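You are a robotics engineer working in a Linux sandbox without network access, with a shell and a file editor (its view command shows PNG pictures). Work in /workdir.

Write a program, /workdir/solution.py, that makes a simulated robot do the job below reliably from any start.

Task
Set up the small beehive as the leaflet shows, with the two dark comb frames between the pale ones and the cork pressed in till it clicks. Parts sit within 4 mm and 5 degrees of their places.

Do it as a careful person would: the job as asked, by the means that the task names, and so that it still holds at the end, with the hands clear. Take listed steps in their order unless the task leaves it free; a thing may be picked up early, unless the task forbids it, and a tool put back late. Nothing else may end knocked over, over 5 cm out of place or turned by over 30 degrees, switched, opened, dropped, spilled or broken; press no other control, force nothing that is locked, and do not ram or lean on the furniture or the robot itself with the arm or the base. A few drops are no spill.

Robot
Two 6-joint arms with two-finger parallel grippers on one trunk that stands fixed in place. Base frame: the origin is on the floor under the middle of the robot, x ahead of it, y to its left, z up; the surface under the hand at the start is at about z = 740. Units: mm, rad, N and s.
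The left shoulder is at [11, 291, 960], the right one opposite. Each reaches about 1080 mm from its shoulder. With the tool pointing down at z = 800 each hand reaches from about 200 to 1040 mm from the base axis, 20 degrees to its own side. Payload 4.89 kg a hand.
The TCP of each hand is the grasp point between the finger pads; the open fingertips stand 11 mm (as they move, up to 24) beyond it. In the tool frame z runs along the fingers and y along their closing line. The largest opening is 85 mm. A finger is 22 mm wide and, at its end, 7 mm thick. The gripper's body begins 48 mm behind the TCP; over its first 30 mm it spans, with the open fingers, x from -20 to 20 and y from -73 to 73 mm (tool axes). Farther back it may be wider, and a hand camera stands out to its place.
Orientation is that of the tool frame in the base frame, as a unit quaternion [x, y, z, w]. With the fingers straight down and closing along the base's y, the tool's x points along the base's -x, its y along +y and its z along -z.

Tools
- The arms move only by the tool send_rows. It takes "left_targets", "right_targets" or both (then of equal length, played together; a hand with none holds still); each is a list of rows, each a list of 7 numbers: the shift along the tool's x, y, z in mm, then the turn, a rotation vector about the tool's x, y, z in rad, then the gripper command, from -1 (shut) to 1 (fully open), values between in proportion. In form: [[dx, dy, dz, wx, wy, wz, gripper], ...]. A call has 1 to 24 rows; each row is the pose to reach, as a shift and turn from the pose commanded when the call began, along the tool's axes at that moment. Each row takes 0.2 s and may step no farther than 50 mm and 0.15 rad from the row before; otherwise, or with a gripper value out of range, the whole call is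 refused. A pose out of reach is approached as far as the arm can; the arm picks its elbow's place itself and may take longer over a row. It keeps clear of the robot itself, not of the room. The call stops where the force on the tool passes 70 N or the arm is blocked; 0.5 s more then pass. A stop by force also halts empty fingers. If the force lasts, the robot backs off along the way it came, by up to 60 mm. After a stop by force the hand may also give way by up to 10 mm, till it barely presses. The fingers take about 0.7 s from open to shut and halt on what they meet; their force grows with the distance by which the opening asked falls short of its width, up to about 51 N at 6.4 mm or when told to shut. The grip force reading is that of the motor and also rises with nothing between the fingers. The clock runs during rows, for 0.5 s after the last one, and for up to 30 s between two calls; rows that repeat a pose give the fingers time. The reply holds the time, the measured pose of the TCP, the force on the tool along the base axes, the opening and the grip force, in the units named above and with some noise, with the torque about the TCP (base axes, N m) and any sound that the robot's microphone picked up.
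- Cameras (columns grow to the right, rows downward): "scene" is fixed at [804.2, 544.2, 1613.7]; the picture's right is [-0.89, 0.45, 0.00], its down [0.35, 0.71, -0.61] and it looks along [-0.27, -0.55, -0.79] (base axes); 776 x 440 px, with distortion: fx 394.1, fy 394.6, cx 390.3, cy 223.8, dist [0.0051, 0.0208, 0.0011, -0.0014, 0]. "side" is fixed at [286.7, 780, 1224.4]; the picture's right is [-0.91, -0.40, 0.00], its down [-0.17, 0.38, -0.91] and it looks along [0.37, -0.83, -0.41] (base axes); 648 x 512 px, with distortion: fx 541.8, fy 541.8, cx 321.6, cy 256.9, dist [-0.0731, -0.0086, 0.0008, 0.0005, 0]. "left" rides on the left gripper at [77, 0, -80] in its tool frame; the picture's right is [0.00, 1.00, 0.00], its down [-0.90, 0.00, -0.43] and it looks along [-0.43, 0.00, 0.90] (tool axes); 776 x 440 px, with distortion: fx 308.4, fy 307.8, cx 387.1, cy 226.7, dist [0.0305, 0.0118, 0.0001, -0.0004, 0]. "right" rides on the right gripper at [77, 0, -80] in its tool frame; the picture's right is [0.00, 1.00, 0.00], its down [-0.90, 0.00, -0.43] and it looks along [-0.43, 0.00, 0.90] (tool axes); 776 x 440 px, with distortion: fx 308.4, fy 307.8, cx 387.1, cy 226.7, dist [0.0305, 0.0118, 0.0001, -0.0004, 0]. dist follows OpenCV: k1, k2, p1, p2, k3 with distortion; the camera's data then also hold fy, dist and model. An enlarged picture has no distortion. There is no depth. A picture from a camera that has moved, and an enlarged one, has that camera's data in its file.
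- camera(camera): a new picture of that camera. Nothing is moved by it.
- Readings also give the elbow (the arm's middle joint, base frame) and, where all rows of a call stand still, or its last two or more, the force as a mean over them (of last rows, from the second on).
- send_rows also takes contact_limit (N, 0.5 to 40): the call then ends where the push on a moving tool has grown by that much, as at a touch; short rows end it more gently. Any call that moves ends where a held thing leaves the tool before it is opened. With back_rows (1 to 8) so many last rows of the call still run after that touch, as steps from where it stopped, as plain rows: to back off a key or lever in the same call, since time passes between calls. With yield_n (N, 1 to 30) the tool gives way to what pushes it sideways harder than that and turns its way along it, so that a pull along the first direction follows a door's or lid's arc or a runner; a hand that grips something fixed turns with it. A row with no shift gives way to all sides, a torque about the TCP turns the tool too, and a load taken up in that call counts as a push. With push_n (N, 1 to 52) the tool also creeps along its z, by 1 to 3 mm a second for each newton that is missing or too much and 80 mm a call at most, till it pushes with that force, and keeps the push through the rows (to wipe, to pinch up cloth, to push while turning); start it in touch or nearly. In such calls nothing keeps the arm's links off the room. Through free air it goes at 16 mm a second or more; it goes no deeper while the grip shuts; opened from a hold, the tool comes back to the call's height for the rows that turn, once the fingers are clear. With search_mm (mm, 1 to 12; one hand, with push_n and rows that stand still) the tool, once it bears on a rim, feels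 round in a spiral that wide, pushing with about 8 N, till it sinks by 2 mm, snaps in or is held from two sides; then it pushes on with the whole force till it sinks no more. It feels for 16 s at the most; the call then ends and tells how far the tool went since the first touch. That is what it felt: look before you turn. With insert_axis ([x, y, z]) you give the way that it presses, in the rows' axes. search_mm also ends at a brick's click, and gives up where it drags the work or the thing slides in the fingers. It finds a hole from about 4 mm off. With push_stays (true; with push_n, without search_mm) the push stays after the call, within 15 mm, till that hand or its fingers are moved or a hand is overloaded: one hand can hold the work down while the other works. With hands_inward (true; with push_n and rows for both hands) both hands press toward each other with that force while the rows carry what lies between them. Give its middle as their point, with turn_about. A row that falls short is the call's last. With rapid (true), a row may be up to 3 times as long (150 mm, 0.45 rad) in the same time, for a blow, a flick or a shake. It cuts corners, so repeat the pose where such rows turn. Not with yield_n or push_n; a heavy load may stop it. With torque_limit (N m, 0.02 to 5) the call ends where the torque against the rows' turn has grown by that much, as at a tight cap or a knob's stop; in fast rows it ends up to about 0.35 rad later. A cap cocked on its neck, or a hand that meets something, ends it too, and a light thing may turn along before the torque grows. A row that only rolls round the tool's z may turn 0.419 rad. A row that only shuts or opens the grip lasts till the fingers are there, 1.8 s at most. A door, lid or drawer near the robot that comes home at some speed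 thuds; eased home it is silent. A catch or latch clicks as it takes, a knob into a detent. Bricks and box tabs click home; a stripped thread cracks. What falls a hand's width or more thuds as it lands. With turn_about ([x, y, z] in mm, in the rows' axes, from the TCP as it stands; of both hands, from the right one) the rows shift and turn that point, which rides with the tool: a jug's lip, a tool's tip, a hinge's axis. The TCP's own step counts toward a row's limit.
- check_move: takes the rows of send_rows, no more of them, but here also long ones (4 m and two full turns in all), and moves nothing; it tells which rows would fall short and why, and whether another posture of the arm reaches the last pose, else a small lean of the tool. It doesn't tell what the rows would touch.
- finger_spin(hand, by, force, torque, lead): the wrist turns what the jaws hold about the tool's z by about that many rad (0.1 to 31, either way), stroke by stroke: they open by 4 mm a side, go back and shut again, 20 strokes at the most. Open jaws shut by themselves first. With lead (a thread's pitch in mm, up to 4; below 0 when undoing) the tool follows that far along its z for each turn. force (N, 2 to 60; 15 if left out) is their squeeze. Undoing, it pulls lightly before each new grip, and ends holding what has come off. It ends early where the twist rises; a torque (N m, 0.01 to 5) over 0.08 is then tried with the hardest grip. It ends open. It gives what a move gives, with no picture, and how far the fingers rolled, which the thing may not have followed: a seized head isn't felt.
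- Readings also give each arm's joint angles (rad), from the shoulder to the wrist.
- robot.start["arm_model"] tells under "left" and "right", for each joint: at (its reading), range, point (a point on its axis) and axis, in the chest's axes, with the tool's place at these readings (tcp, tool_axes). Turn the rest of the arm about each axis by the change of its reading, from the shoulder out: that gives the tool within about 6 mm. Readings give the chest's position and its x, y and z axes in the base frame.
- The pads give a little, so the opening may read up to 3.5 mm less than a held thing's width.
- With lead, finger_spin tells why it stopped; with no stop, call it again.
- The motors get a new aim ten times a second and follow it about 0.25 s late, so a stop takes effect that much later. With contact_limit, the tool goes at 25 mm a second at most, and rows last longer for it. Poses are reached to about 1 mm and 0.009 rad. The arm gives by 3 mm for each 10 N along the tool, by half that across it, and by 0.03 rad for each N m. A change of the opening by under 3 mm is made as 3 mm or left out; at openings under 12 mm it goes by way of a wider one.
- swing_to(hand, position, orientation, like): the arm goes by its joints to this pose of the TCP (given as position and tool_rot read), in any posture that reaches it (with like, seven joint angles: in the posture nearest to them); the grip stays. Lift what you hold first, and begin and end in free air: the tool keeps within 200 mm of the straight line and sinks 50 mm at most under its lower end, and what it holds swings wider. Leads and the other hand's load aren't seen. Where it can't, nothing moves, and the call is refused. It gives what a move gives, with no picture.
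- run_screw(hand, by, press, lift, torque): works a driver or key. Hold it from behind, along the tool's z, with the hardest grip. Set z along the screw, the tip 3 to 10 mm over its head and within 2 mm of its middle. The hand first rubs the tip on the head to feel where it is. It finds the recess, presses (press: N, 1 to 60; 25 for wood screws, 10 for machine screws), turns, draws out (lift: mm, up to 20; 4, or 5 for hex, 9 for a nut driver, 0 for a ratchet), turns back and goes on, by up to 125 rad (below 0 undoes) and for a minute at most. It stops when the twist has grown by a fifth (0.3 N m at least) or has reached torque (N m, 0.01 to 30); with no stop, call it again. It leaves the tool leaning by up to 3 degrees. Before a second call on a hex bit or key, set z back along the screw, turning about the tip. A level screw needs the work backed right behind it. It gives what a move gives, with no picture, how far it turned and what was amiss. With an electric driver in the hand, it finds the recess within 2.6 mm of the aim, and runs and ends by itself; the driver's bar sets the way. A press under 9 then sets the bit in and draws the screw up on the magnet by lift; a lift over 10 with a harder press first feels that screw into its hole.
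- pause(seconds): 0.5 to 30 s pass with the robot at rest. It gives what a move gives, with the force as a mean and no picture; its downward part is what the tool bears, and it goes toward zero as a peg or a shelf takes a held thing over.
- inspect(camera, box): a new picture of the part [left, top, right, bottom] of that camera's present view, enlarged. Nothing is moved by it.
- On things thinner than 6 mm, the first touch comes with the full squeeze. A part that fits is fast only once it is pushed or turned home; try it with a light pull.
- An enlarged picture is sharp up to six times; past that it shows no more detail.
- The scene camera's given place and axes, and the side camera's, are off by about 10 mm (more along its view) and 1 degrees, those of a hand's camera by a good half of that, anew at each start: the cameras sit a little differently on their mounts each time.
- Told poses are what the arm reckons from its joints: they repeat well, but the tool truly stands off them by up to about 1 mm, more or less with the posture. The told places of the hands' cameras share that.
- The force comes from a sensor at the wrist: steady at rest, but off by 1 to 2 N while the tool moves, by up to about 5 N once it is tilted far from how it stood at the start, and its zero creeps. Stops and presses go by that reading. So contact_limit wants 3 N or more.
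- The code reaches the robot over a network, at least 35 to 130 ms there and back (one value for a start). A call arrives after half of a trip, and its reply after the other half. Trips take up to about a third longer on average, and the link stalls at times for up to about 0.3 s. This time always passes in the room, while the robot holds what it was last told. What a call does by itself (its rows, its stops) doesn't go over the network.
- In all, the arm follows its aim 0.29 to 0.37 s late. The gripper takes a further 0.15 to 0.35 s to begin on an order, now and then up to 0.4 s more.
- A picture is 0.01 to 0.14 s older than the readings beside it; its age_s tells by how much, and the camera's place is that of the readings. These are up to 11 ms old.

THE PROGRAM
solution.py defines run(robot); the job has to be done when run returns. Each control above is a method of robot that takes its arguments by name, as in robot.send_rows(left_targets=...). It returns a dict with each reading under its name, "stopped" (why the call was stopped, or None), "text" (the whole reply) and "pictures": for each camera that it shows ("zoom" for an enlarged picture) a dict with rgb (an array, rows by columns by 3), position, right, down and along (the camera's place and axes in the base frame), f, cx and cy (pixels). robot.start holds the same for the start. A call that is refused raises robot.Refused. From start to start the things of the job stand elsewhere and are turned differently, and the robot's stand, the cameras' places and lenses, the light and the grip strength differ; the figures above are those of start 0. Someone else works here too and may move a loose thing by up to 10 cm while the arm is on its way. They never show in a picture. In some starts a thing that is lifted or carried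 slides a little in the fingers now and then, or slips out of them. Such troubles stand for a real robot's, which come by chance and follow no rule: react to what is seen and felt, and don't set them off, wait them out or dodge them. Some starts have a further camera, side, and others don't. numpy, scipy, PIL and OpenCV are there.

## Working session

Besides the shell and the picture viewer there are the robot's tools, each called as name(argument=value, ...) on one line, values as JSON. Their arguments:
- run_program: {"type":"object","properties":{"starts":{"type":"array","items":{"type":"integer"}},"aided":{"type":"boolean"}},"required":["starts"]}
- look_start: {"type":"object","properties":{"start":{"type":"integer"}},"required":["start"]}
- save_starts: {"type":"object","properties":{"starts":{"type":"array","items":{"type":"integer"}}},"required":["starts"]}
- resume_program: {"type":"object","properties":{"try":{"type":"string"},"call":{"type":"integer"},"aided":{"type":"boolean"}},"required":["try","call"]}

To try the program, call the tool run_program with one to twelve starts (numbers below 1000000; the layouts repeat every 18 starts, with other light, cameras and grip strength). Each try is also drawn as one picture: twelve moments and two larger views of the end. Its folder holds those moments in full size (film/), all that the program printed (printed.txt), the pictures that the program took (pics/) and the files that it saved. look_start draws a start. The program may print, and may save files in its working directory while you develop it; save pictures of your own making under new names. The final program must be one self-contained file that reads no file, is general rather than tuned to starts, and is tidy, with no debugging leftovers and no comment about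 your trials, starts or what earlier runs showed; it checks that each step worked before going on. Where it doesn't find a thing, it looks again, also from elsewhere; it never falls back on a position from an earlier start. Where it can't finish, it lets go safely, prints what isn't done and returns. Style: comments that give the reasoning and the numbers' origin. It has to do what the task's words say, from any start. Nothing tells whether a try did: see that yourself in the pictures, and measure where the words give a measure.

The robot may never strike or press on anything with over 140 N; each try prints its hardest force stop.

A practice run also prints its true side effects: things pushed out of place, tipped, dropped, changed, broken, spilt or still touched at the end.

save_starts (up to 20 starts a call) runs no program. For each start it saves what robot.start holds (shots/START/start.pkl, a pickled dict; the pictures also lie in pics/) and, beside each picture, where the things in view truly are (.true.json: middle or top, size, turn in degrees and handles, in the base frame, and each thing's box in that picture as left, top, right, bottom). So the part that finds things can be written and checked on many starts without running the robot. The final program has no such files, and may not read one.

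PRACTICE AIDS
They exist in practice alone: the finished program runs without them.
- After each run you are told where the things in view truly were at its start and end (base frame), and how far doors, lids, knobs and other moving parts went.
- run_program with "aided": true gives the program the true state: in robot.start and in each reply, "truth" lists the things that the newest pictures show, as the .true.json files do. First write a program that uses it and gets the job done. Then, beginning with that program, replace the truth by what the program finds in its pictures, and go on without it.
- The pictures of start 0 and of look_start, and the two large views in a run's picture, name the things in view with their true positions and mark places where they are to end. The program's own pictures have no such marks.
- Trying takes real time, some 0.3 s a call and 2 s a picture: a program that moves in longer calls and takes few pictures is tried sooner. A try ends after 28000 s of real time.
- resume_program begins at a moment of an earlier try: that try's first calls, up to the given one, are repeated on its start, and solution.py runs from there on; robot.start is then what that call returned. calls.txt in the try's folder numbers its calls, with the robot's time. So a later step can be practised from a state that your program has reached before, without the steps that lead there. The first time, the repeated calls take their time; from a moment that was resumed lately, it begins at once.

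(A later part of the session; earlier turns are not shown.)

```bash
cd /workdir && cat src/30_vision.py src/55_parts.py
```

```text
# ---------------------------------------------------------------------------
# Vision: colours give the rough place of a thing, its edges the exact one.
# ---------------------------------------------------------------------------

# Ranges of log(R/G), log(B/G) and log(brightness), each less that of the green table top,
# which takes out a camera's colour cast and gain. The second green is the feeder where it
# mirrors wood, the second yellow the gate in a glare.
COLOURS = {
    'blue': [((-0.45, 0.07), (0.22, 0.70), (-1.0, 2.0))],
    'red': [((0.80, 3.00), (-0.20, 0.70), (-1.0, 2.0))],
    'green': [((-2.00, -0.24), (-1.20, -0.05), (-1.3, 2.0)),
              ((-0.24, 0.05), (-0.60, -0.22), (-0.6, 0.6))],
    'yellow': [((0.08, 0.54), (-3.00, -0.50), (-0.6, 2.0)),
               ((0.08, 0.32), (-0.50, -0.16), (0.5, 2.0))],
    'wood': [((0.18, 0.52), (-0.45, 0.10), (-0.25, 2.0))],
    'brown': [((0.50, 0.88), (-0.42, 0.06), (-0.7, 0.65))],
    'comb': [((0.50, 1.00), (-1.30, -0.42), (-0.9, 0.65))],
    'white': [((0.03, 0.28), (0.11, 0.34), (0.25, 2.0))],
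    'table': [((-0.09, 0.09), (-0.09, 0.09), (-0.6, 0.6))],
}


def log_colours(rgb):
    logs = np.log(cv2.GaussianBlur(rgb.astype(np.float32), (0, 0), 0.9) + 4)
    return np.dstack([logs[..., 0] - logs[..., 1], logs[..., 2] - logs[..., 1], logs.max(2)])


def table_colour(rgb):
    """The table's colour in a wide view: the median of all that is dull green."""
    logs = log_colours(rgb)
    green = cv2.inRange(logs, (-0.5, -0.55, np.log(40)), (-0.03, -0.05, 6)) > 0
    return np.median(logs[green], axis=0) if green.any() else np.array([-0.15, -0.24, 4.6])


class View:
    """An undistorted picture. `mount` corrects the told place of its camera; `near` lists
    the grippers that block its sight, as (model, pose)."""

    def __init__(self, picture, mount, table, near=()):
        self.told = shift(*picture['position'])
        axes = np.array([picture['right'], picture['down'], picture['along']]).T
        self.told[:3, :3] = Rotation.from_matrix(axes).as_matrix()
        self.pose = self.told @ mount
        self.f, self.centre = picture['f'], np.array([picture['cx'], picture['cy']])
        self.near = list(near)
        rgb = picture['rgb']
        self.size = np.array(rgb.shape[1::-1])
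        smooth = cv2.GaussianBlur(rgb.astype(np.float32) / 255, (0, 0), 0.8)
        self.lab = cv2.cvtColor(smooth, cv2.COLOR_RGB2Lab)
        logs = log_colours(rgb) - table.astype(np.float32)
        self.masks = {colour: np.any([cv2.inRange(logs, *zip(*spans)) for spans in ranges], axis=0)
                      for colour, ranges in COLOURS.items()}

    @property
    def eye(self):
        return self.pose[:3, 3]

    def mask(self, colour):
        return self.masks[colour].astype(np.float32)

    def project(self, points, pose=None):
        pose = self.pose if pose is None else pose
        local = (points - pose[:3, 3]) @ pose[:3, :3]
        return local[..., :2] / np.maximum(local[..., 2:], 5) * self.f + self.centre

    def onto_level(self, pixels, z):
        """The points at height z that these pixels show."""
        rays = np.c_[(pixels - self.centre) / self.f, np.ones(len(pixels))] @ self.pose[:3, :3].T
        return self.eye + rays * ((z - self.eye[2]) / np.minimum(rays[:, 2], -0.05))[:, None]

    def shows(self, model, pose, others):
        """(the model's edge points that are in the picture and not hidden, which of them lie on
        its outline, how many points its whole outline has)."""
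        index, outline = model.visible(place(inv(pose), self.eye))
        points = place(pose, model.points[index])
        pixels = self.project(points)
        keep = ((pixels > 5) & (pixels < self.size - 6)).all(1)
        for other, at in [*self.near, *others]:
            back = inv(at)
            keep[keep] = ~other.hides(place(back, points[keep]), place(back, self.eye))
        return index[keep], outline[keep], int(outline.sum())

    def open_sight(self):
        """1 where no gripper is in the way."""
        free = np.ones(self.size[::-1], np.uint8)
        for model, pose in self.near:
            for solid in model.solids:
                corners = place(pose, solid.corners)
                if ((corners - self.eye) @ self.pose[:3, 2]).min() > 5:
                    paint(free, self.project(corners), 0)
        return cv2.erode(free, np.ones((7, 7), np.uint8)).astype(np.float32)


def paint(image, pixels, value):
    outline = cv2.convexHull((pixels.clip(-2e4, 2e4) * 16).astype(np.int32))
    cv2.fillConvexPoly(image, outline, value, shift=4)


def sample(image, pixels):
    pixels = pixels.astype(np.float32)
    return cv2.remap(image, pixels[..., 0], pixels[..., 1], cv2.INTER_LINEAR,
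                     borderMode=cv2.BORDER_REPLICATE)


class Edges:
    """The picture's edges that lie within `reach` pixels of a model's, as drawn at `pose`.

    A rough search takes only outlines that have the right colour inside and another outside.
    """

    def __init__(self, view, model, pose, reach, others=(), rough=False):
        self.view = view
        index, outline, self.whole = view.shows(model, pose, others)
        if rough:
            index, outline = index[outline], outline[outline]
        points = place(pose, model.points[index])
        pixels = view.project(points)
        self.expected = int(outline.sum())
        if not len(index):
            self.points, self.outline, self.colours = points, outline, model.colours[index]
            self.pixels = self.normals = pixels
            return

        along = view.project(points + model.tangents[index] @ pose[:3, :3].T * 0.1) - pixels
        along /= norm(along, axis=1, keepdims=True) + 1e-12
        across = along[:, ::-1] * [-1, 1]
        outward = (model.n1 + model.n2)[index] @ pose[:3, :3].T
        outward = view.project(points + outward * 0.1) - pixels
        across *= np.where((across * outward).sum(1) < 0, -1, 1)[:, None]

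        steps = np.arange(-reach - 1, reach + 1.01, 0.5)
        lines = pixels[:, None] + steps[:, None] * across[:, None]
        profile = np.mean([sample(view.lab, lines + k * along[:, None]) for k in (-2, 0, 2)], 0)
        contrast = norm(profile[:, 2:] - profile[:, :-2], axis=2)
        steps, lines = steps[2:-2], lines[:, 2:-2]
        before, peak, after = contrast[:, :-2], contrast[:, 1:-1], contrast[:, 2:]
        inside, outside = np.zeros_like(peak), np.zeros_like(peak)
        for colour in set(model.colours[index]):
            own = model.colours[index] == colour
            mask, step = view.mask(colour), across[own][:, None]
            inside[own] = np.maximum(sample(mask, lines[own] - 1.5 * step),
                                     sample(mask, lines[own] - 3.5 * step))
            outside[own] = sample(mask, lines[own] + 3.5 * step)
        # 1.5 Lab units per pixel is well above the cameras' grain after the smoothing.
        merit = np.sqrt(peak) * ((peak > before) & (peak >= after) & (peak > 1.5) & (inside > 0.4))
        merit *= np.exp(-(steps / reach) ** 2) * (1 - outside if rough else 1)
        rows, best = np.arange(len(index)), merit.argmax(1)
        a, b, c = before[rows, best], peak[rows, best], after[rows, best]
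        offset = steps[best] + 0.25 * (a - c) / np.minimum(a - 2 * b + c, -1e-6)
        found = merit[rows, best] > 0.3
        self.points, self.outline = model.points[index][found], outline[found]
        self.colours, self.normals = model.colours[index][found], across[found]
        self.pixels = pixels[found] + offset[found, None] * self.normals

    def misfit(self, pose, camera=None):
        drawn = self.view.project(place(pose, self.points), camera)
        return ((drawn - self.pixels) * self.normals).sum(1)


def solve(misfit, start, sigma, scale):
    """Robust Gauss-Newton for pixel misfits, with a prior of `sigma` about zero.

    Neighbouring edge points err alike, so all of them count as 40 at most, of 0.3 px each.
    """
    x = np.array(start, float)
    for _ in range(4):
        r = misfit(x)
        if not len(r):
            break
        slope = np.array([misfit(x + step) - r for step in np.diag(sigma) * 1e-4]).T * 1e4
        weight = min(1, 40 / len(r)) / 0.3 ** 2 / (1 + (r / scale) ** 2)
        normal = slope.T @ (slope * weight[:, None]) + np.eye(len(x))
        x -= sigma * np.linalg.solve(normal, slope.T @ (weight * r) + x / sigma)
    return x


def motion(x):
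    return shift(*x[:3]) @ turn(*x[3:])


def about_middle(model, pose, change):
    """`pose`, changed along the base's axes about the thing's middle."""
    middle = place(pose, model.middle)
    return shift(*middle) @ change @ shift(*-middle) @ pose


# How freely a fit may move a thing (mm and rad). One that stands on the table keeps its
# height but for the arm's own error of about 1 mm.
STANDING = np.array([50, 50, 0.5, 0.002, 0.002, 0.5])
NEARBY = np.array([1.5, 1.5, 1.5, 0.02, 0.02, 0.02])
FREE = np.array([30, 30, 30, 0.3, 0.3, 0.3])


class Fit:
    """A model fitted to pictures, starting from a guess that is good to `reach` pixels.

    `sigma` holds along the axes of `about`; by default the base's, at the thing's middle.
    `support` is the number of outline points found, `quality` their share of those in sight,
    and `cover` their share of the whole outline.
    """

    def __init__(self, views, model, guess, sigma, about=None, others=(), reach=10):
        about = shift(*place(guess, model.middle)) if about is None else about
        local, x = inv(about) @ guess, np.zeros(6)
        stages = [(r, True) for r in (24, 16, 10, 6) if r <= reach] + [(4, False), (2.5, False)]
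        for radius, rough in stages:
            self.pose = about @ motion(x) @ local
            found = [Edges(view, model, self.pose, radius, others, rough) for view in views]
            x = solve(lambda x: np.concatenate([e.misfit(about @ motion(x) @ local) for e in found]),
                      x, sigma, radius / 4)
        self.pose = about @ motion(x) @ local
        self.edges = found
        self.support = sum(int((abs(e.misfit(self.pose))[e.outline] < 1.2).sum()) for e in found)
        self.quality = self.support / max(1, sum(e.expected for e in found))
        self.cover = self.support / max(1, sum(e.whole for e in found))


def colour_match(view, masks, model, pose, scale):
    """Slide the model, drawn in its colours at `pose`, over the reduced colour masks.

    Returns how much more of each colour lies inside its patch than in a band round it (1 at
    best), and the pose at that place.
    """
    pieces = [s for s in model.solids + model.decals if s.colour]
    drawn = [view.project(place(pose, s.corners)) * scale for s in pieces]
    extent = np.vstack([pixels for piece, pixels in zip(pieces, drawn) if piece.colour != 'any'])
    low = np.floor(extent.min(0)).astype(int) - 4
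    size = np.ceil(extent.max(0)).astype(int) + 5 - low
    if size.max() > 250:
        return -1, pose
    labels = np.zeros(size[::-1], np.uint8)
    names = ['other', 'any', *masks]
    for piece, pixels in zip(pieces, drawn):
        paint(labels, pixels - low, names.index(piece.colour))
    slack = int(size.max() * 0.3) + 2
    corner = low - slack
    total, weights = 0, 0
    for colour, mask in masks.items():
        patch = (labels == names.index(colour)).astype(np.float32)
        band = (cv2.dilate(patch, np.ones((7, 7), np.uint8)) - patch) * (labels != 1)
        if patch.any() and band.any():
            window = cv2.warpAffine(mask, np.float32([[1, 0, -corner[0]], [0, 1, -corner[1]]]),
                                    tuple(int(n) for n in size + 2 * slack))
            weight = patch.sum() ** 0.25
            template = patch / patch.sum() - band / band.sum()
            total = total + weight * cv2.matchTemplate(window, template, cv2.TM_CCORR)
            weights += weight
    if not weights:
        return -1, pose
    _, score, _, at = cv2.minMaxLoc(total / weights)
    middle = place(pose, model.middle)
    moved = view.onto_level(view.project(middle)[None] + (np.array(at) - slack) / scale, middle[2])
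    return score, shift(*(moved[0] - middle)) @ pose


def colour_search(view, model, attitudes, within, count=4):
    """Rough poses of the model in a picture, best first, as (score, pose).

    `attitudes` are its possible poses about the origin, `within` tells which places are allowed.
    """
    free = view.open_sight()
    colours = sorted({s.colour for s in model.solids + model.decals} & set(COLOURS))
    main = max(set(model.colours), key=list(model.colours).count)
    pixels = np.argwhere((view.mask(main) * free)[::2, ::2])[:, ::-1] * 2.0
    level = np.mean([place(a, model.middle)[2] for a in attitudes])
    points = view.onto_level(pixels, level)
    points = points[within(points)]
    if not len(points):
        return []
    # One seed for each cell, of the thing's own size, that shows enough of its main colour.
    _, cell, number = np.unique((points[:, :2] / (model.radius * 0.9)).round(), axis=0,
                                return_inverse=True, return_counts=True)
    matches, reduced = [], {}
    for k in np.argsort(-number)[:150]:
        seed = points[cell.ravel() == k].mean(0)
        radius = model.radius * view.f / max(50, (seed - view.eye) @ view.pose[:3, 2])
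        if 4 * number[k] < 0.05 * radius ** 2:
            continue
        scale = min(1, 2 ** (np.round(2 * np.log2(28 / radius)) / 2))
        if scale not in reduced:
            reduced[scale] = {c: cv2.resize(view.mask(c) * free, None, fx=scale, fy=scale,
                                            interpolation=cv2.INTER_AREA) for c in colours}
        for attitude in attitudes:
            offset = seed - place(attitude, model.middle)
            pose = shift(*offset[:2]) @ attitude
            matches.append((*colour_match(view, reduced[scale], model, pose, scale), scale))
    matches.sort(key=lambda m: -m[0])
    # The perspective changes with the place, so the best are drawn again where they landed.
    matches = [colour_match(view, reduced[scale], model, pose, scale)
               for _, pose, scale in matches[:12 * count]]
    best = []
    for score, pose in sorted(matches, key=lambda m: -m[0]):
        repeats = any(gap(pose, p)[0] < 15 and gap(pose, p)[1] < 12 * DEG for _, p in best)
        if score > 0.2 and not repeats and within(place(pose, model.middle)[None])[0]:
            best.append((score, pose))
    return best[:count]


def spins(rest=np.eye(4), through=360, step=12):
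    """A resting pose, turned about the vertical in steps, on the table."""
    return [shift(z=TABLE_Z) @ turn(z=a * DEG) @ rest for a in range(0, through, step)]


def table_top(views):
    """The part of the table that the pictures show, within the arms' reach, as a flat solid."""
    greens = [cv2.erode(view.mask('table'), np.ones((7, 7), np.uint8)) for view in views]
    points = np.vstack([view.onto_level(np.argwhere(green[::4, ::4])[:, ::-1] * 4.0, TABLE_Z)
                        for view, green in zip(views, greens)])
    points = points[(points[:, 0] > 200) & (points[:, 0] < 1150) & (abs(points[:, 1]) < 800)]
    if len(points) < 100:
        return block((200, 1150), 800, 2000)
    outline = cv2.convexHull(points[:, :2].astype(np.float32))[:, 0]
    return Solid([(x, y, z) for x, y in outline for z in (0, 2000)])


# ---------------------------------------------------------------------------
# The parts: how each is gripped, and where it goes.
# ---------------------------------------------------------------------------

X, Y, Z = np.eye(3)


class Grip:
    """A way to hold a part where it is `width` wide: the tool's pose in the part's frame. The
    fingers come with `room` mm on each side; `drawback` counts against it when one is chosen."""

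    def __init__(self, pose, width, room, drawback):
        self.pose, self.width, self.opening, self.drawback = pose, width, width + 2 * room, drawback


def pinches(spots, width, way, across, depths=(0,), swings=(0,), cants=(0,), rooms=(9,), drawback=0):
    """The grips that come along `way` and close along `across`, with the camera on either side.

    They are swung about the closing line and canted against it (degrees), and the fingertips
    end one of `depths` beyond one of `spots`. In each list, the first is liked best.
    """
    attitude, grips = np.eye(4), []
    attitude[:3, :3] = np.array([np.cross(across, way), across, way]).T
    for spot, depth, swing, cant, room, roll in product(spots, depths, swings, cants, rooms, (0, np.pi)):
        pose = (shift(*spot) @ attitude @ turn(y=swing * DEG) @ turn(x=cant * DEG) @ turn(z=roll)
                @ shift(z=depth - fingertips(width)))
        amiss = norm(np.subtract(spot, spots[0])) / 4 + depths[0] - depth + 2 * abs(cant) + rooms[0] - room
        grips.append(Grip(pose, width, room, drawback + amiss / 40))
    return grips


def both_ways(*values):
    return [0] + [side * value for value in values for side in (1, -1)]


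def all_round(step):
    """Closing lines across a round part."""
    return [np.array([np.cos(a), np.sin(a), 0]) for a in np.arange(0, 180, step) * DEG]


class Part(Thing):
    """A thing to be built in, at one of its `seats` (box frame), which are alike but for a turn.

    It is put in with one of `grips`, or with one of `odd_grips` if it has fallen or stands in
    a corner. `first_grips` only serve to pick it up and pass it to the other hand. With
    `presses`, the fingertips stand on it, to draw it over the table.
    It is lined up at each of `checks`, heights above the seat that lie a few mm over an edge on
    which it could catch, and is carried to `entry` (box axes) from the first of them.
    The fingertips go no lower than `finger_floor` (box frame).
    """

    def __init__(self, name, model, rests, seat, checks, grips, odd_grips, first_grips=(),
                 presses=(), turns=2, entry=(0, 0, 30), finger_floor=0.0):
        super().__init__(name, model, rests)
        self.grips, self.odd_grips, self.first_grips = grips, odd_grips, first_grips
        self.presses, self.checks, self.finger_floor = presses, checks, finger_floor
        self.entry = shift(*entry) @ shift(z=checks[0])
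        self.seats = [seat @ turn(z=2 * np.pi * k / turns) for k in range(turns)]
        self.seat, self.home, self.done = None, None, False

    def admits(self, grip):
        """Whether the open hand keeps clear of the part itself."""
        hand, points = whole_hand(round(grip.opening)), hand_points(round(grip.opening))
        return min(self.model.distance(place(grip.pose, points)).min(),
                   hand.distance(place(inv(grip.pose), self.surface)).min()) > 1


def frame_part(name, model, notch_x):
    # The grip is 18 mm deep, as a part may slide in it; deeper, the fingers get too thick for
    # the 14 mm between two frames. Only 7 mm lie between the first notch's frame and the liner:
    # that frame is let go when the fingertips are 1 mm over the liner, and sinks the last bit.
    by_bar = pinches([(0, 0, 74)], 22, -Z, X)
    askew = pinches([(0, y, 86) for y in both_ways(20)], 22, -Z, X, (10, 4), both_ways(20), rooms=(9, 2))
    # Lying flat, it offers only the ends of its bar; on edge, whichever side is up.
    first = []
    for side, face in product((-1, 1), repeat=2):
        first += pinches([(0, side * y, 86) for y in (72, 76)], 12, face * X, Z, (7, 2),
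                         both_ways(20, 40), both_ways(10), (9, 3))
    for side in (-1, 1):
        first += pinches([(0, side * 60, 86)], 22, -side * Y, X, (8,), both_ways(30, 50), rooms=(9, 3))
        first += pinches([(0, side * 52, z) for z in (40, 10)], 21, -side * Y, X, (10,),
                         both_ways(25, 50), rooms=(9, 3))
    first += pinches([(0, y, 7) for y in both_ways(35)], 21, Z, X, (10,), both_ways(35, 55), rooms=(9, 3))
    seat_z = NOTCH_Z - 80
    return Part(name, model, spins(shift(z=RACK_HANG_Z), 180, 10), shift(notch_x, 0, seat_z),
                (RIM_Z - seat_z + 8, RIM_Z - NOTCH_Z + 3), by_bar, askew, first,
                finger_floor=LEDGE_Z + 1 if notch_x == NOTCH_X[0] else 0)


def feeder_part():
    # Lying on its side, its bar is reached through the mouth by a leaning hand; the less that
    # leans, the less of the 22 mm fingers gets in. They keep 2 mm from the walls, 38 mm apart.
    slanting = []
    for swing, side in product((25, 33, 41, 49, 57, 65), (-1, 1)):
        sin, cos = np.sin(swing * DEG), np.cos(swing * DEG)
        up = 19 - 13 / cos
        slanting += pinches([(side * up, 0, 100)], 12, -Z, Y, [(16.5 + up - 11 * cos) / sin],
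                            [side * swing], rooms=(9, 3), drawback=swing / 60)
    outside = pinches([(0, 0, 10)], 42, Z, X, (12,), both_ways(35, 55))
    for side in (-1, 1):
        outside += pinches([(0, side * 53, z) for z in (50, 20)], 43, -side * Y, X, (12,),
                           both_ways(25, 50), rooms=(9, 3))
    presses = [grip for side, width in product((-1, 1), (85, 60)) for grip in pinches(
        [(side * 22, 0, 50)], width, -side * X, Y, (-2,), rooms=(0,), drawback=(85 - width) / 50)]
    return Part('feeder', FEEDER, spins(through=180), shift(BAY_X, 0, FLOOR_Z),
                (RIM_Z - FLOOR_Z + 10, LEDGE_Z - FLOOR_Z + 3),
                pinches([(0, 0, 76)], 12, -Z, Y), slanting, outside, presses)


def gate_part():
    # The hand leans away from the wall. Its camera sees the guides only from the knob's side.
    by_knob = pinches([(0, -17, 69)], 22, -Z, X, swings=(12,))
    by_knob[0].drawback = 1
    knob_up = pinches([(0, -19, 78)], 22, -Z, X, (7, 4), (30, 45, 60, 90), both_ways(8), (9, 3))
    # It mostly lies on its knob, 74.5 degrees from upright. Then only its back can be got at, and
    # that has to go against the box: one hand picks it up by the edges, the other takes the knob.
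    first = pinches([(0, -2, z) for z in (38, 30, 46)], 40, -Z, X, (9, 6, 2.5),
                    np.arange(-48.5, -310, -13), both_ways(3, 8), (9, 3))
    for side in (-1, 1):
        first += pinches([(side * 10, -2, 35)], 4, -side * X, Y, (6,), both_ways(25, 50), rooms=(9, 4))
    return Part('gate', GATE, spins(shift(y=42, z=3.5) @ turn(x=74.5 * DEG)),
                shift(GUIDES_X, WALL_Y - 0.3, FLOOR_Z), (GUIDES_TOP_Z - FLOOR_Z + 4,),
                by_knob, knob_up, first, turns=1, entry=(0, -20, 15))


def board_part():
    # Gripped along its length, the board lets the camera look past its edge at the rim.
    by_collar = pinches([(0, 0, 9.5)], 44, -Z, X)
    askew = [grip for across in all_round(30)
             for grip in pinches([(0, 0, 17)], 44, -Z, across, (7, 3), both_ways(20), rooms=(9, 3))]
    by_edge = [grip for inward, far in ((X, 94), (-X, 94), (Y, 62), (-Y, 62))
               for grip in pinches([4 * Z - far * inward], 8, inward, Z, (15, 8), both_ways(25, 50))]
    return Part('crown board', BOARD, spins(through=180), shift(z=LEDGE_Z), (RIM_Z - LEDGE_Z + 4,),
                by_collar, askew, by_edge)


def cork_part():
    by_head = [grip for across in all_round(45) for grip in pinches([(0, 0, 8)], 34, -Z, across)]
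    slanting = [grip for across in all_round(15)
                for grip in pinches([(0, 0, 19)], 34, -Z, across, (6,), both_ways(35, 50, 70), rooms=(9, 3))]
    by_shank = [grip for across in all_round(30)
                for grip in pinches([(0, 0, 3)], 26, Z, across, (2,), both_ways(35), rooms=(9, 3))]
    return Part('cork', CORK, spins(through=1), shift(z=LEDGE_Z + 12), (16,),
                by_head, slanting, by_shank, turns=8, finger_floor=LEDGE_Z + 24 + 1)


def roof_part():
    askew = pinches([(x, 0, 82) for x in both_ways(25)], 18, -Z, Y, (10, 6), both_ways(25, 45))
    return Part('roof', ROOF, spins(through=180), shift(z=108), (RIM_Z - 108 + 6,),
                pinches([(0, 0, 70)], 18, -Z, Y), askew)


def parts():
    """The parts in the leaflet's order."""
    return [frame_part('first pale frame', PALE_FRAME, NOTCH_X[0]),
            frame_part('second pale frame', PALE_FRAME, NOTCH_X[3]),
            frame_part('first dark frame', DARK_FRAME, NOTCH_X[1]),
            frame_part('second dark frame', DARK_FRAME, NOTCH_X[2]),
            feeder_part(), gate_part(), board_part(), cork_part(), roof_part()]
```

```bash
cd /workdir && cat src/40_motion.py src/20_models.py
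```

```text
# ---------------------------------------------------------------------------
# The arms.
# ---------------------------------------------------------------------------

DOWN = turn(y=np.pi)
MIRROR = np.diag([1.0, -1.0, 1.0, 1.0])
# From robot.start['arm_model'], for the left arm; the right one is its mirror image.
SHOULDER = np.array([60.0, 420.0, 0.0])
UPPER_ARM, FOREARM, WRIST_ASIDE, WRIST_LINK, WRIST_TO_TCP = 425.0, 392.0, 134.0, 100.0, 242.0
ROLL_RANGE, WRIST_RADIUS = 3.054, 62.0
# check_move tells that the arm meets the trunk when its elbow folds farther than this.
ELBOW_RANGE = 2.77
FULLY_OPEN = 85.0


class Setback(Exception):
    """A step went otherwise than planned; it is begun again from a fresh look."""


def upright(x, y, z, yaw):
    """The pose of a tool that points down; at yaw 0 its camera looks away from the robot."""
    return shift(x, y, z) @ turn(z=yaw) @ DOWN


def lean_and_yaw(pose):
    """A tool's orientation as a yaw about the vertical, followed by a lean (rotation vector)."""
    axis = np.cross(-UP, pose[:3, 2])
    lean = axis / (norm(axis) + 1e-12) * np.arctan2(norm(axis), -pose[2, 2])
    return lean, heading(turn(*-lean) @ pose @ DOWN)


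def nearest_angle(angle, to):
    return to + (angle - to + np.pi) % (2 * np.pi) - np.pi


class Posture:
    """The elbow-up posture that reaches a pose.

    `spare` is the least angle left to a joint's end or a singularity (below 0: out of reach),
    `yaw` the tool's yaw as the wrist has to wind to it, `wrist` the centres of its housings.
    """

    def __init__(self, arm, pose):
        flip = MIRROR if arm.sign < 0 else np.eye(4)
        tool = flip @ inv(arm.chest) @ pose @ flip
        x, z = tool[:3, 0], tool[:3, 2]
        centre = tool[:3, 3] - WRIST_TO_TCP * z - SHOULDER
        pan = np.arctan2(centre[1], centre[0]) + np.arcsin(min(1, WRIST_ASIDE / norm(centre[:2])))
        normal = np.array([-np.sin(pan), np.cos(pan), 0])
        link = np.cross(z, normal)
        off_singular = np.arcsin(min(1, norm(link)))
        link /= norm(link)
        joints = np.array([centre, centre - WRIST_LINK * link,
                           centre - WRIST_LINK * link + WRIST_ASIDE * normal])
        bend = (norm(joints[2]) ** 2 - UPPER_ARM ** 2 - FOREARM ** 2) / (2 * UPPER_ARM * FOREARM)
        elbow = np.arccos(bend) if abs(bend) < 1 else 1 - abs(bend)
        self.roll = np.arctan2(np.cross(link, x) @ z, -link @ x)
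        self.spare = min(elbow - 0.1, ELBOW_RANGE - elbow, off_singular - 0.2,
                         ROLL_RANGE - abs(self.roll))
        self.yaw = nearest_angle(lean_and_yaw(pose)[1], arm.sign * (self.roll + pan))
        self.wrist = place(arm.chest @ flip, joints + SHOULDER)


class Line:
    """A straight move of the TCP. A wound one turns the way round that the wrist can follow."""

    def __init__(self, arm, start, end, wound=False):
        (lean0, yaw0), (lean1, yaw1) = lean_and_yaw(start), lean_and_yaw(end)
        if wound:
            yaw0, yaw1 = Posture(arm, start).yaw, Posture(arm, end).yaw
        else:
            yaw1 = nearest_angle(yaw1, yaw0)
        self.start = np.r_[start[:3, 3], lean0, yaw0]
        self.change = np.r_[end[:3, 3], lean1, yaw1] - self.start
        # A row may go 50 mm and 0.15 rad.
        angle = norm(self.change[3:6]) + abs(self.change[6])
        self.rows = max(norm(self.change[:3]) / 46, angle / 0.135)

    def at(self, share):
        v = self.start + share * self.change
        return shift(*v[:3]) @ turn(*v[3:6]) @ turn(z=v[6]) @ DOWN


class Arm:
    """One arm with its gripper and camera, and its latest readings."""

    def __init__(self, robot, side):
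        self.robot, self.side, self.sign = robot, side, 1 if side == 'left' else -1
        self.chest = shift(*robot.start['chest position'])
        self.chest[:3, :3] = np.array(robot.start['chest axes']).T
        self.read(robot.start)
        self.aim, self.opening = self.pose, FULLY_OPEN
        self.partner, self.mount = None, np.eye(4)
        self.table, self.view, self.camera, self.heard = None, None, None, ''
        self.held, self.grasp, self.held_width, self.used = None, None, None, None

    def read(self, reply):
        self.pose = shift(*reply[self.side + '_position'])
        self.pose[:3, :3] = Rotation.from_quat(reply[self.side + '_tool_rot']).as_matrix()
        self.width = reply[self.side + '_gripper_width']
        self.force = np.array(reply[self.side + '_ft_force'])
        self.torque = np.array(reply[self.side + '_ft_torque'])

    def send(self, poses, **options):
        """One call. Its rows count from the commanded pose, which isn't told. The joints
        move in steps of 0.1 degrees, so a measured pose lies up to 0.7 mm off the commanded
        one, and `aim` follows the measurements only by a third each time."""
        back, grip = inv(self.aim), 2 * self.opening / FULLY_OPEN - 1
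        rows = [[float(v) for v in (*(back @ p)[:3, 3], *rotvec(back @ p), grip)] for p in poses]
        try:
            reply = self.robot.send_rows(**{self.side + '_targets': rows}, **options)
        except self.robot.Refused as refusal:
            self.aim = self.pose
            raise Setback(f'a move was refused: {refusal}') from None
        for arm in (self, self.partner):
            arm.read(reply)
        self.heard += str(reply.get('heard', ''))
        off = inv(poses[-1]) @ self.pose
        if reply['stopped'] or 'push_n' in options or norm(off[:3, 3]) > 3:
            self.aim = self.pose
        else:
            self.aim = poses[-1] @ motion(np.r_[off[:3, 3], rotvec(off)] / 3)
        if self.held:
            self.held.pose = self.pose @ self.grasp
        # The fingers go on pressing, so they close up as soon as their part is gone.
        for arm in (self, self.partner):
            if arm.held and arm.width < arm.held_width - min(5, arm.held_width / 2):
                lost, arm.held = arm.held, None
                lost.astray = True
                raise Setback(f'the {lost.name} slipped out of the fingers')
        return reply

    def move(self, end, wound=False):
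        """A straight move through free air, eased in and out so that a held part isn't jerked."""
        line = Line(self, self.aim, end, wound)
        calls = int(line.rows // 20) + 1
        for call in range(calls):
            steps = np.r_[0.4, np.ones(max(0, int(np.ceil(line.rows / calls - 1.1)))), 0.5, 0.2, 0]
            reply = self.send([line.at((call + s) / calls) for s in steps.cumsum() / steps.sum()])
            if reply['stopped']:
                raise Setback(f'the {self.side} arm was stopped: {reply["stopped"]}')
        if gap(self.pose, end)[0] > 8:
            raise Setback(f'the {self.side} arm fell short')

    def feel(self, end, careful=np.inf, limit=5):
        """Move on until something is touched; tells whether that happened.

        A stop takes effect 0.3 s late, so the first and last `careful` mm go in rows of 1.5 mm,
        which keeps the overshoot to about 7 N.
        """
        line = Line(self, self.aim, end)
        length, marks = max(norm(line.change[:3]), 0.1), [0]
        while marks[-1] < length:
            free = marks[-1] >= careful and length - marks[-1] > careful + 4
            marks.append(min(length, marks[-1] + (5 if free else 1.5)))
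        for first in range(1, len(marks), 24):
            poses = [line.at(mark / length) for mark in marks[first:first + 24]]
            if self.send(poses, contact_limit=limit)['stopped']:
                return True
        return False

    def grip(self, opening):
        """Set the fingers and wait for them; they take up to 0.75 s to begin."""
        self.opening = float(np.clip(opening, 0, FULLY_OPEN))
        self.send([self.aim] * 4)

    def take(self, thing, width):
        self.grip(0)
        # The pads give by up to 3.5 mm.
        if not -4.5 < self.width - width < 1.5:
            raise Setback(f'the grip on the {thing.name} is {self.width:.0f} mm wide')
        self.held, self.grasp, self.held_width = thing, inv(self.pose) @ thing.pose, self.width

    def release(self):
        """Open by 2 mm a side; there is no room for more between the frames."""
        self.held = None
        self.grip(self.width + 4)

    def back_off(self, distance):
        self.move(self.pose @ shift(z=-distance))

    def look(self):
        """A fresh picture; `inspect` gives it without distortion."""
        rows, columns = self.robot.start['pictures'][self.side]['rgb'].shape[:2]
        reply = self.robot.inspect(camera=self.side, box=[0, 0, columns, rows])
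        picture = reply['pictures']['zoom']
        if self.table is None:
            self.table = table_colour(picture['rgb'])
        # What lies within 1 mm of a pad is lost in its shadow.
        hands = [(hand_model(max(0, round(a.width) - 2)), a.pose) for a in (self, self.partner)]
        self.view = View(picture, self.mount, self.table, hands)
        self.camera = inv(self.pose) @ self.view.told
        return self.view

    def foresee(self, pose, opening):
        """The camera's field of view as it would be at a pose; the picture in it is stale."""
        view = copy(self.view)
        view.pose, view.near = pose @ self.camera @ self.mount, [(hand_model(round(opening)), pose)]
        return view


# ---------------------------------------------------------------------------
# The things. Sizes were measured by triangulation in hand camera pictures. Each thing's
# origin is under its middle, z up. Pieces are listed from the bottom up, as they are drawn.
# ---------------------------------------------------------------------------

TABLE_Z = 740.0

# Hive box: x runs toward the feeder bay, the entrance is on the -y side.
RIM_Z, LEDGE_Z, NOTCH_Z, FLOOR_Z = 124.0, 116.0, 100.0, 12.0
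NOTCH_X = (-79.0, -43.0, -7.0, 29.0)
BAY_X, GUIDES_X, WALL_Y, GUIDES_TOP_Z = 74.0, -43.0, -79.0, 70.0


def box_model():
    pieces = [block(105, 73, (0, FLOOR_Z)), block((-83, -3), (-105, WALL_Y), (0, FLOOR_Z), 'white')]
    for xs in ((-71, -59), (-27, -15)):
        pieces.append(block(xs, (-87.5, -84), (FLOOR_Z, GUIDES_TOP_Z), 'white'))
    for xs in ((-71, -63.5), (-22.5, -15)):
        pieces.append(block(xs, (-84, WALL_Y), (FLOOR_Z, GUIDES_TOP_Z), 'white', False))
    for side in (-1, 1):
        pieces.append(block(111, sorted((73 * side, 79 * side)), (0, RIM_Z), 'blue'))
        pieces.append(block(sorted((105 * side, 111 * side)), 73, (0, RIM_Z), 'blue'))
        pieces.append(block(sorted((97 * side, 105 * side)), 73, (0, LEDGE_Z)))
        pieces.append(block(97, sorted((65 * side, 73 * side)), (0, NOTCH_Z)))
        teeth = np.r_[-97, np.add.outer(NOTCH_X, (-12, 12)).ravel(), 97].reshape(-1, 2)
        pieces += [block(xs, sorted((65 * side, 73 * side)), (NOTCH_Z, LEDGE_Z)) for xs in teeth]
    opening = block(105, 73, (RIM_Z - 0.1, RIM_Z), 'other', False)
    return Model(pieces, 6, [opening])


def frame_model(colour, comb=None):
    """A 22 x 144 x 12 top bar along y, with 80 mm of frame hanging under it. While it hangs,
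    only the bar is in sight; the rest is traced if the comb's colour is given."""
    pieces = [block(9.5, 58, (0, 80), colour if comb else 'other', bool(comb)),
              block(11, 72, (80, 92), colour)]
    return Model(pieces, 3, [block(9.6, 52, (6, 80), comb, False)] if comb else [], least=16)


def feeder_model():
    """An open 44 x 127 x 100 trough with a 12 mm bar across it. Its 3 mm walls are rounded
    above and below, draw in by 1.4 mm toward the foot, and meet in corners of 4 mm radius."""
    arc = [(np.cos(a), np.sin(a)) for a in np.linspace(0, np.pi / 2, 5)]
    section = [(-4.5, 0)] + [(2.5 * c - 3.9, 2.5 - 2.5 * s) for c, s in arc]
    section += [(side * (1.1 + c / 2) - 1.6, 99.5 + s / 2) for c, s in arc for side in (-1, 1)]
    pieces = [block(19, 60, (0, 3), 'green', False), block(19, 6, (60, 99), 'green')]
    for side in (-1, 1):
        walls = [[(side * (22 + out), y, z) for out, z in section for y in (-59.5, 59.5)],
                 [(x, side * (63.5 + out), z) for out, z in section for x in (-18, 18)]]
        walls += [[(side * (18 + out + 4 * c), end * (59.5 + out + 4 * s), z) for c, s in arc
                   for out, z in ((-1.4, 1), (0, 99))] for end in (-1, 1)]
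        for corners in walls:
            wall = Solid(corners, 'green')
            # Only its long, rounded edges are real; the others are where it joins the next.
            wall.edges = [(a, b, n1, n2) for a, b, n1, n2 in wall.edges
                          if norm(b - a) > 30 and n1 @ n2 > 0.85]
            pieces.append(wall)
    return Model(pieces, 3)


def gate_model():
    """A 40 x 4 x 88 plate, its back at y = 0, with a knob at the top and two air slits."""
    plate = Solid([(side * x, y, z) for side in (-1, 1) for y in (-4, 0)
                   for x, z in ((17, 0), (20, 3), (20, 88))], 'yellow')
    slits = [block(12, (-4, 0), (z - 2, z + 2), 'other', False) for z in (10, 17)]
    return Model([rounded((-11, 11), (-22.3, -2), (68.5, 88), 2, 'yellow'), plate], 2, slits)


def roof_model():
    slopes = [Solid([(x, side * y, z - depth) for x in (-125, 125) for depth in (0, 3)
                     for y, z in ((0, 71), (97, 25.5))], 'red') for side in (-1, 1)]
    skirt = Solid([(x, y, z) for x in (-119, 119)
                   for y, z in ((-87, 0), (87, 0), (-87, 26), (87, 26), (0, 67))], 'white')
    return Model([skirt, *slopes, block(80, 9, (67, 92), 'white')], 5, least=14)


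def leaflet_model():
    """The card leans back from its lower edge, which is its x axis. Only its foot is searched
    for, as its top is seen against the white wall or not at all."""
    foot, rest = (Solid([(x, 190 * t + dy, 265 * t) for x in (-210, 210) for dy in (0, 2)
                         for t in span], colour, colour == 'white')
                  for span, colour in (((0, 0.15), 'white'), ((0.15, 1), 'any')))
    card = Model([rest, foot], 8)
    card.middle = foot.corners.mean(0)
    return card


BOX = box_model()
PALE_FRAME, DARK_FRAME = frame_model('wood'), frame_model('brown')
FALLEN = {PALE_FRAME: frame_model('wood', 'yellow'), DARK_FRAME: frame_model('brown', 'comb')}
FEEDER, GATE, ROOF = feeder_model(), gate_model(), roof_model()
BOARD = Model([block(104, 72, (0, 8), 'wood'), drum(22, (8, 24), 'white')], 4,
              [drum(13.4, (23.9, 24), 'other', False)])
CORK = Model([lathed([(12.5, 0), (13, 2), (13, 12.5)], 'wood'),
              lathed([(17, 12.5), (17, 24), (15.3, 26)], 'wood')], 2)
STAND = Model([block(25, 40, (0, 35), 'wood')], 4, [block(2.5, 21, (34.9, 35), 'other', False)])
# The rack's x runs across the frames; they hang 12 mm above the table.
RACK = Model([block(116, 82, (0, 6))] + [block(98, sorted((side * y, side * 79)), (0, z))
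                                         for side in (-1, 1) for y, z in ((65, 92), (73, 102))], 10)
RACK_HANG_Z, RACK_PITCH = 12.0, 50.0
LEAFLET = leaflet_model()


def fingertips(opening):
    """How far the fingertips stand beyond the TCP: 11 mm when open and 24 when shut, as
    the fingers swing on 57.5 mm links that stand 37 mm out when open."""
    return 11 + np.sqrt(57.5 ** 2 - (37 - (85 - opening) / 2) ** 2) - 44


@lru_cache(maxsize=None)
def hand_model(opening):
    """The gripper in its tool frame, at an opening in whole mm, without the camera."""
    half, tip = opening / 2, fingertips(opening)
    palm = Solid([(x, side * y, z) for x in (-21, 21) for side in (-1, 1)
                  for y, z in ((22, -48), (42, -85), (42, -100))])
    pieces = [palm, drum(39, (-200, -98)), block((-58, -36), 18, (-127, -82))]
    for side in (-1, 1):
        finger = [(half, tip), (half + 7, tip), (half + 12, tip - 9), (half + 12.5, tip - 38),
                  (half, tip - 38)]
        knuckle = [(half + 2, tip - 36), (half + 13, tip - 36), (half + 30, tip - 44),
                   (half + 33, tip - 53), (half + 3, tip - 50)]
        links = [(half + 4, tip - 48), (half + 33, tip - 53), (64 + opening / 9, -72), (55, -84), (8, -80)]
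        for outline, width in ((finger, 11), (knuckle, 14), (links, 20)):
            pieces.append(Solid([(x, side * y, z) for x in (-width, width) for y, z in outline]))
    return Model(pieces, 10)


CAMERA_BODY = block((36, 105), 20, (-129, -74))


@lru_cache(maxsize=None)
def whole_hand(opening):
    """The gripper with its camera, for reckoning clearances."""
    return Model(hand_model(opening).solids + [CAMERA_BODY], 10)


@lru_cache(maxsize=None)
def hand_points(opening):
    return surface_points(whole_hand(opening).solids)


def surface_points(solids, spacing=12):
    points = np.vstack([np.linspace(a, b, int(norm(b - a) / spacing) + 2)
                        for solid in solids for a, b, _, _ in solid.edges])
    return points[np.unique((points / 4).round(), axis=0, return_index=True)[1]]
```

```bash
cd /workdir && ls dev runs | head -120; cat dev/t_held.py; cat dev/holds.py; cat dev/hooks.py 2>/dev/null | head -80; cat dev/build.sh
```

```text
dev:
35_hunt_old.txt
_res.py
_w.py
_x.py
ba.py
base0.py
build.sh
cases.pkl
col.py
drops.py
drops0.py
ed.py
elbow.py
fits.pkl
holds.pkl
holds.py
hooks.py
inhand.py
judge.py
lib.py
lib0.py
log.sh
meas1.py
meas2.py
meas3.py
mk_cases.py
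mont.py
resume.sh
slides.py
src_bak21
src_bak25
sum.sh
survey.py
t1.py
t10.py
t11.py
t2.py
t3.py
t4.py
t5.py
t6.py
t7.py
t8.py
t9.py
t_fall.py
t_haul.py
t_held.py
t_hunt.py
t_neg.py
t_plan.py
t_search.py
touch.py
vm.py
x8.pkl
x_cloud.py
x_dims.py
x_f.py
x_hand.py
x_own.py

runs:
002_start0
003_start7
004_start8
005_start8
006_start8
007_start8
008_start0
008_start1
008_start10
008_start11
008_start12
008_start2
008_start3
008_start4
008_start5
008_start6
008_start7
008_start9
009_start1
009_start13
009_start14
009_start8
010_start8
011_start8
012_start8
013_start8
014_start0
014_start12
014_start13
014_start14
015_start15
016_start18
016_start19
016_start20
016_start21
016_start22
016_start23
016_start24
016_start25
016_start26
016_start27
016_start28
016_start29
017_start29
018_start0
018_start15
018_start4
018_start8
019_start13
019_start15
019_start3
019_start9
020_start31
020_start33
020_start34
020_start35
021_start35
022_start1
exec(open('/workdir/dev/lib.py').read())
holds=[h for h in pickle.load(open('/workdir/dev/holds.pkl','rb')) if sys.argv[1] in h['name'] and int(h['run'][:3])>=16]
J=Job(FakeRobot); arm=J.arms[0]; N={t.name:t for t in J.things}
def old(freedom):
    def f(part,v): return J.refit(part,v,freedom,arm.pose)
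    return f
def single(freedom,reaches=(4,)):
    def f(part,v):
        fit=max((Fit([v],part.model,part.pose,freedom,arm.pose,J.others(part),r) for r in reaches),key=lambda f:f.quality); part.pose=fit.pose; return fit.quality>.45
    return f
V=eval(sys.argv[2]); R={k:[] for k in V}
for h in holds:
    part=N[h['name']]; G={k:h['grasp'] for k in V}
    for i,c,tilt,lean in h['views']:
        v=load(h['run'],i); arm.pose=v.tool; v.near=[(hand_model(max(0,round(w)-2)),p) for _,p,w in v.d['hands']]
        for n,T in v.d['poses'].items(): N[n].pose=T
        for k,f in V.items():
            part.pose=v.tool@G[k]; ok=f(part,v); G[k]=inv(v.tool)@part.pose
            R[k].append([*(place(G[k],part.model.middle)-c),rotvec(G[k]@inv(h['grasp']))[1]/DEG,ok,h['run'],i])
for k,r in R.items():
    E=np.array([x[:4] for x in r],float); med=np.median(E,0); A=abs(E-med)
    print(k,len(r),'unseen',sum(not x[4] for x in r),'median',med,'p90',np.percentile(A,90,0),'max',A.max(0),'worst z',[r[j][5:] for j in np.argsort(-A[:,2])[:4]])
"""Collect the pictures taken while a part is held with a plain grip, with the truth."""
exec(open('/workdir/dev/lib.py').read())
P={p.name:p for p in parts()}
TN={'first pale frame':'foundation frame','second pale frame':'foundation frame','first dark frame':'comb frame','second dark frame':'comb frame','feeder':'syrup feeder','gate':'entrance gate','crown board':'crown board','cork':'cork','roof':'hive roof'}
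holds=[]
for r in sorted(glob.glob('/workdir/runs/0*_start*')):
    if int(r.split('/')[-1][:3])<14: continue
    key=r.split('/')[-1].replace('_start',':'); last=None
    for f in sorted(glob.glob(r+'/v*.pkl')):
        d=pickle.load(open(f,'rb')); i=int(f[-7:-4])
        if not d.get('truth') or 'poses' not in d: break
        side,tool,w=min(d['hands'],key=lambda h:norm(h[1][:3,3]-d['pic']['position'])); now=None
        for n,T in d['poses'].items():
            if n in P and T is not None and abs(w-P[n].grips[0].width)<1.2:
                g=min(P[n].grips,key=lambda g:gap(T@g.pose,tool)[0]+50*gap(T@g.pose,tool)[1]); e=gap(T@g.pose,tool)
                t=min([t for t in d['truth'] if t['name']==TN[n]],key=lambda t:norm(t['centre']-place(T,P[n].model.middle)),default=None)
                if e[0]<20 and e[1]<0.3 and t and norm(t['centre']-place(T,P[n].model.middle))<20:
                    now=(n,side)
                    if now!=last: holds.append(dict(run=key,name=n,grasp=inv(tool)@T,nominal=inv(g.pose),views=[]))
                    holds[-1]['views'].append((i,place(inv(tool),t['centre']),t['tilt'],np.arccos(-tool[2,2].clip(-1,1))/DEG))
        last=now
pickle.dump(holds,open('/workdir/dev/holds.pkl','wb')); print(len(holds),sum(len(h['views']) for h in holds))
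for h in holds:
    c0=place(h['nominal'],P[h['name']].model.middle); D=np.array([v[1]-c0 for v in h['views']]); dt=[round(v[2]-v[3]+(12 if h['name']=='gate' else 0)) for v in h['views']]
    if abs(D[:,[0,2]]-(0,-1)).max()>3 or max(map(abs,dt))>2: print(h['run'],h['name'][:11],' '.join(f'({a:.0f},{c:.0f}|{t})' for (a,b,c),t in list(zip(D,dt))[:7]))

# ===== DEV HOOKS =====
import time as _t, pickle as _p, os as _os, base64 as _b64, zlib as _z
np.set_printoptions(precision=2,suppress=True,linewidth=200)
class DEV: n=0; truth={}; views=[]; t=0; calls=0; job=None; quiet=False; t0=_t.time()
import builtins as _bi, sys as _sys
_LOG=open('log.txt','w') if _os.path.basename(_os.getcwd())!='workdir' else _sys.stdout
def print(*a,**k):
    _bi.print(*a,**{**k,'file':_LOG}); _LOG.flush()
def _ps(T):
    w=rotvec(T@turn(z=-heading(T)))/DEG
    return f'({T[0,3]:.1f},{T[1,3]:.1f},{T[2,3]:.1f} h{heading(T)/DEG:.1f} t{w[0]:.1f},{w[1]:.1f})'
def _flush():
    for v in DEV.views:
        im=v.rgb.copy()
        for f,m in v.fits[-3:] if len(v.fits)<8 else [a for a in v.fits if a[0].quality>GOOD_FIT and a[0].cover>.45]:
            idx,_=m.visible(place(inv(f.pose),v.eye))
            for u in v.project(place(f.pose,m.points[idx])):
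                if abs(u).max()<5000: cv2.circle(im,(int(round(u[0])),int(round(u[1]))),0,(255,0,255),-1)
            for e in f.edges:
                if e.view is v:
                    for u,r in zip(e.pixels,e.misfit(f.pose)): cv2.circle(im,(int(round(u[0])),int(round(u[1]))),1,(0,255,0) if abs(r)<1.2 else (255,0,0),-1)
        if len(v.fits)!=v.drawn: cv2.imwrite(f'v{v.n:03d}.jpg',im[...,::-1],[1,88]); v.drawn=len(v.fits)
    for v in DEV.views[:-12]: v.fits=[]; v.rgb=None
    DEV.views=DEV.views[-12:]
_vi=View.__init__
def _vinit(self,picture,mount,table,near=()):
    _vi(self,picture,mount,table,near); self.rgb=picture['rgb']; self.n=DEV.n; DEV.n+=1; self.fits=[]; self.drawn=-1
    _flush(); DEV.views.append(self)
    J=DEV.job
    _p.dump(dict(pic={k:(cv2.imencode('.png',x)[1] if k=='rgb' else x) for k,x in picture.items()},mount=mount,table=table,
        hands=[(a.side,a.pose,a.width) for a in J.arms],poses={t.name:t.pose for t in J.things},truth=list(DEV.truth.get('now',[])),call=DEV.calls),open(f'v{self.n:03d}.pkl','wb'))
View.__init__=_vinit
_fi=Fit.__init__
def _finit(self,views,model,guess,*a,**k):
    _fi(self,views,model,guess,*a,**k)
    for v in views:
        if v.rgb is not None: v.fits=v.fits[-30:]+[(self,model)]
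    if not DEV.quiet:
        name=([n for n,m in globals().items() if m is model]+['FALLEN'])[0]; d=gap(guess,self.pose)
        print(f'     v{views[-1].n} {name} q{self.quality:.2f} n{self.support} c{self.cover:.2f} moved {d[0]:.1f}mm {d[1]/DEG:.1f}deg {_ps(self.pose)}')
Fit.__init__=_finit
def _wrap(cls,name,after=None,quiet=False,show=True):
    if not hasattr(cls,name): return
    f=getattr(cls,name)
    def g(self,*a,**k):
        if show: print(f'[{DEV.calls} t{DEV.t:.0f}] {name}',*[getattr(x,'name',getattr(x,'side',_ps(x) if getattr(x,'shape',0)==(4,4) else f'v{x.n}' if isinstance(x,View) else np.round(x,1) if isinstance(x,(float,int,tuple)) and not(isinstance(x,tuple) and x and not np.isscalar(x[0])) else '')) for x in a])
        q=DEV.quiet; DEV.quiet=q or quiet
        try: r=f(self,*a,**k)
        finally: DEV.quiet=q
        if after: after(self,r,*a)
        return r
    setattr(cls,name,g)
def _found(self,r,thing,view,*a):
    if r: print(f'     search {thing.name} v{view.n} q{r.quality:.2f} n{r.support} c{r.cover:.2f} {_ps(r.pose)} mid {place(r.pose,thing.model.middle)}')
_wrap(Scene,'search',_found,True,False)
_wrap(Scene,'locate',lambda s,r,t,*a:print('  locate',t.name,r,r and t.middle),show=False)
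_wrap(Scene,'calibrate',lambda s,r,arm,*a:print('   mount',arm.mount[:3,3],rotvec(arm.mount)/DEG,'box',_ps(s.box.pose)))
def _held(s,r,arm,*a):
    print('     grasp',arm.grasp[:3,3],'axis tilt',arm.grasp[:2,2]/DEG,'width',arm.width,end='')
    p=arm.held
    if p.seat is not None:
        e=inv(s.box.pose@p.seat)@p.pose; print('  vs seat',e[:3,3],rotvec(e)/DEG,end='')
    print()
_wrap(Job,'see_held',_held,show=False)
for _n in 'fetch close_in put_in bring line_up hand_over press_cork recover find_again check_seated lower find_rack put_back locate_anyhow make_room haul restage approach shift_part'.split(): _wrap(Job,_n)
_wrap(Scene,'go')
_wrap(Job,'lower',lambda s,r,arm,*a:print('   lowered',arm.held.name,round(s.height(arm.held),1)),show=False)
_wrap(Job,'read_rack',quiet=True)
_wrap(Job,'plan',lambda s,r,p:print('   plan',p.name,r and (r[0].side,'plain' if r[1] in p.grips else 'odd' if r[1] in p.odd_grips else 'first',_ps(r[1].pose),r[1].width,r[1].opening,round(r[1].drawback,2),'lean',round(np.arccos(-(p.pose@r[1].pose)[2,2].clip(-1,1))/DEG),'room',round(s.room(p,r),1))),show=False)
_fa=fit_anyhow
def fit_anyhow(views,model,known,table,guesses=()):
    q=DEV.quiet; DEV.quiet=True
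    try: f,amiss=_fa(views,model,known,table,guesses)
    finally: DEV.quiet=q
    for v in views: v.fits=[(f,model)] if v.rgb is not None else []; v.drawn=-1
    if f:
        mid=place(f.pose,model.middle); tr=min(DEV.truth.get('now',[]),key=lambda t:norm(t['centre']-mid),default=None)
        print('   ANYHOW',[v.n for v in views],f'q{f.quality:.2f} c{f.cover:.2f} a{amiss:.1f}',mid.round(),'tilt',round(np.arccos(f.pose[2,2].clip(-1,1))/DEG),tr and (tr['name'],(mid-tr['centre']).round(1),tr.get('tilt')))
    return f,amiss
#!/bin/bash
# usage: build.sh [final | extra.py ...]
cd /workdir
if [ "$1" = final ]; then cat src/*.py > solution.py; else cat src/*.py dev/hooks.py "$@" > solution.py; fi
python3 -c "import ast;ast.parse(open('solution.py').read())"; wc -l solution.py
```

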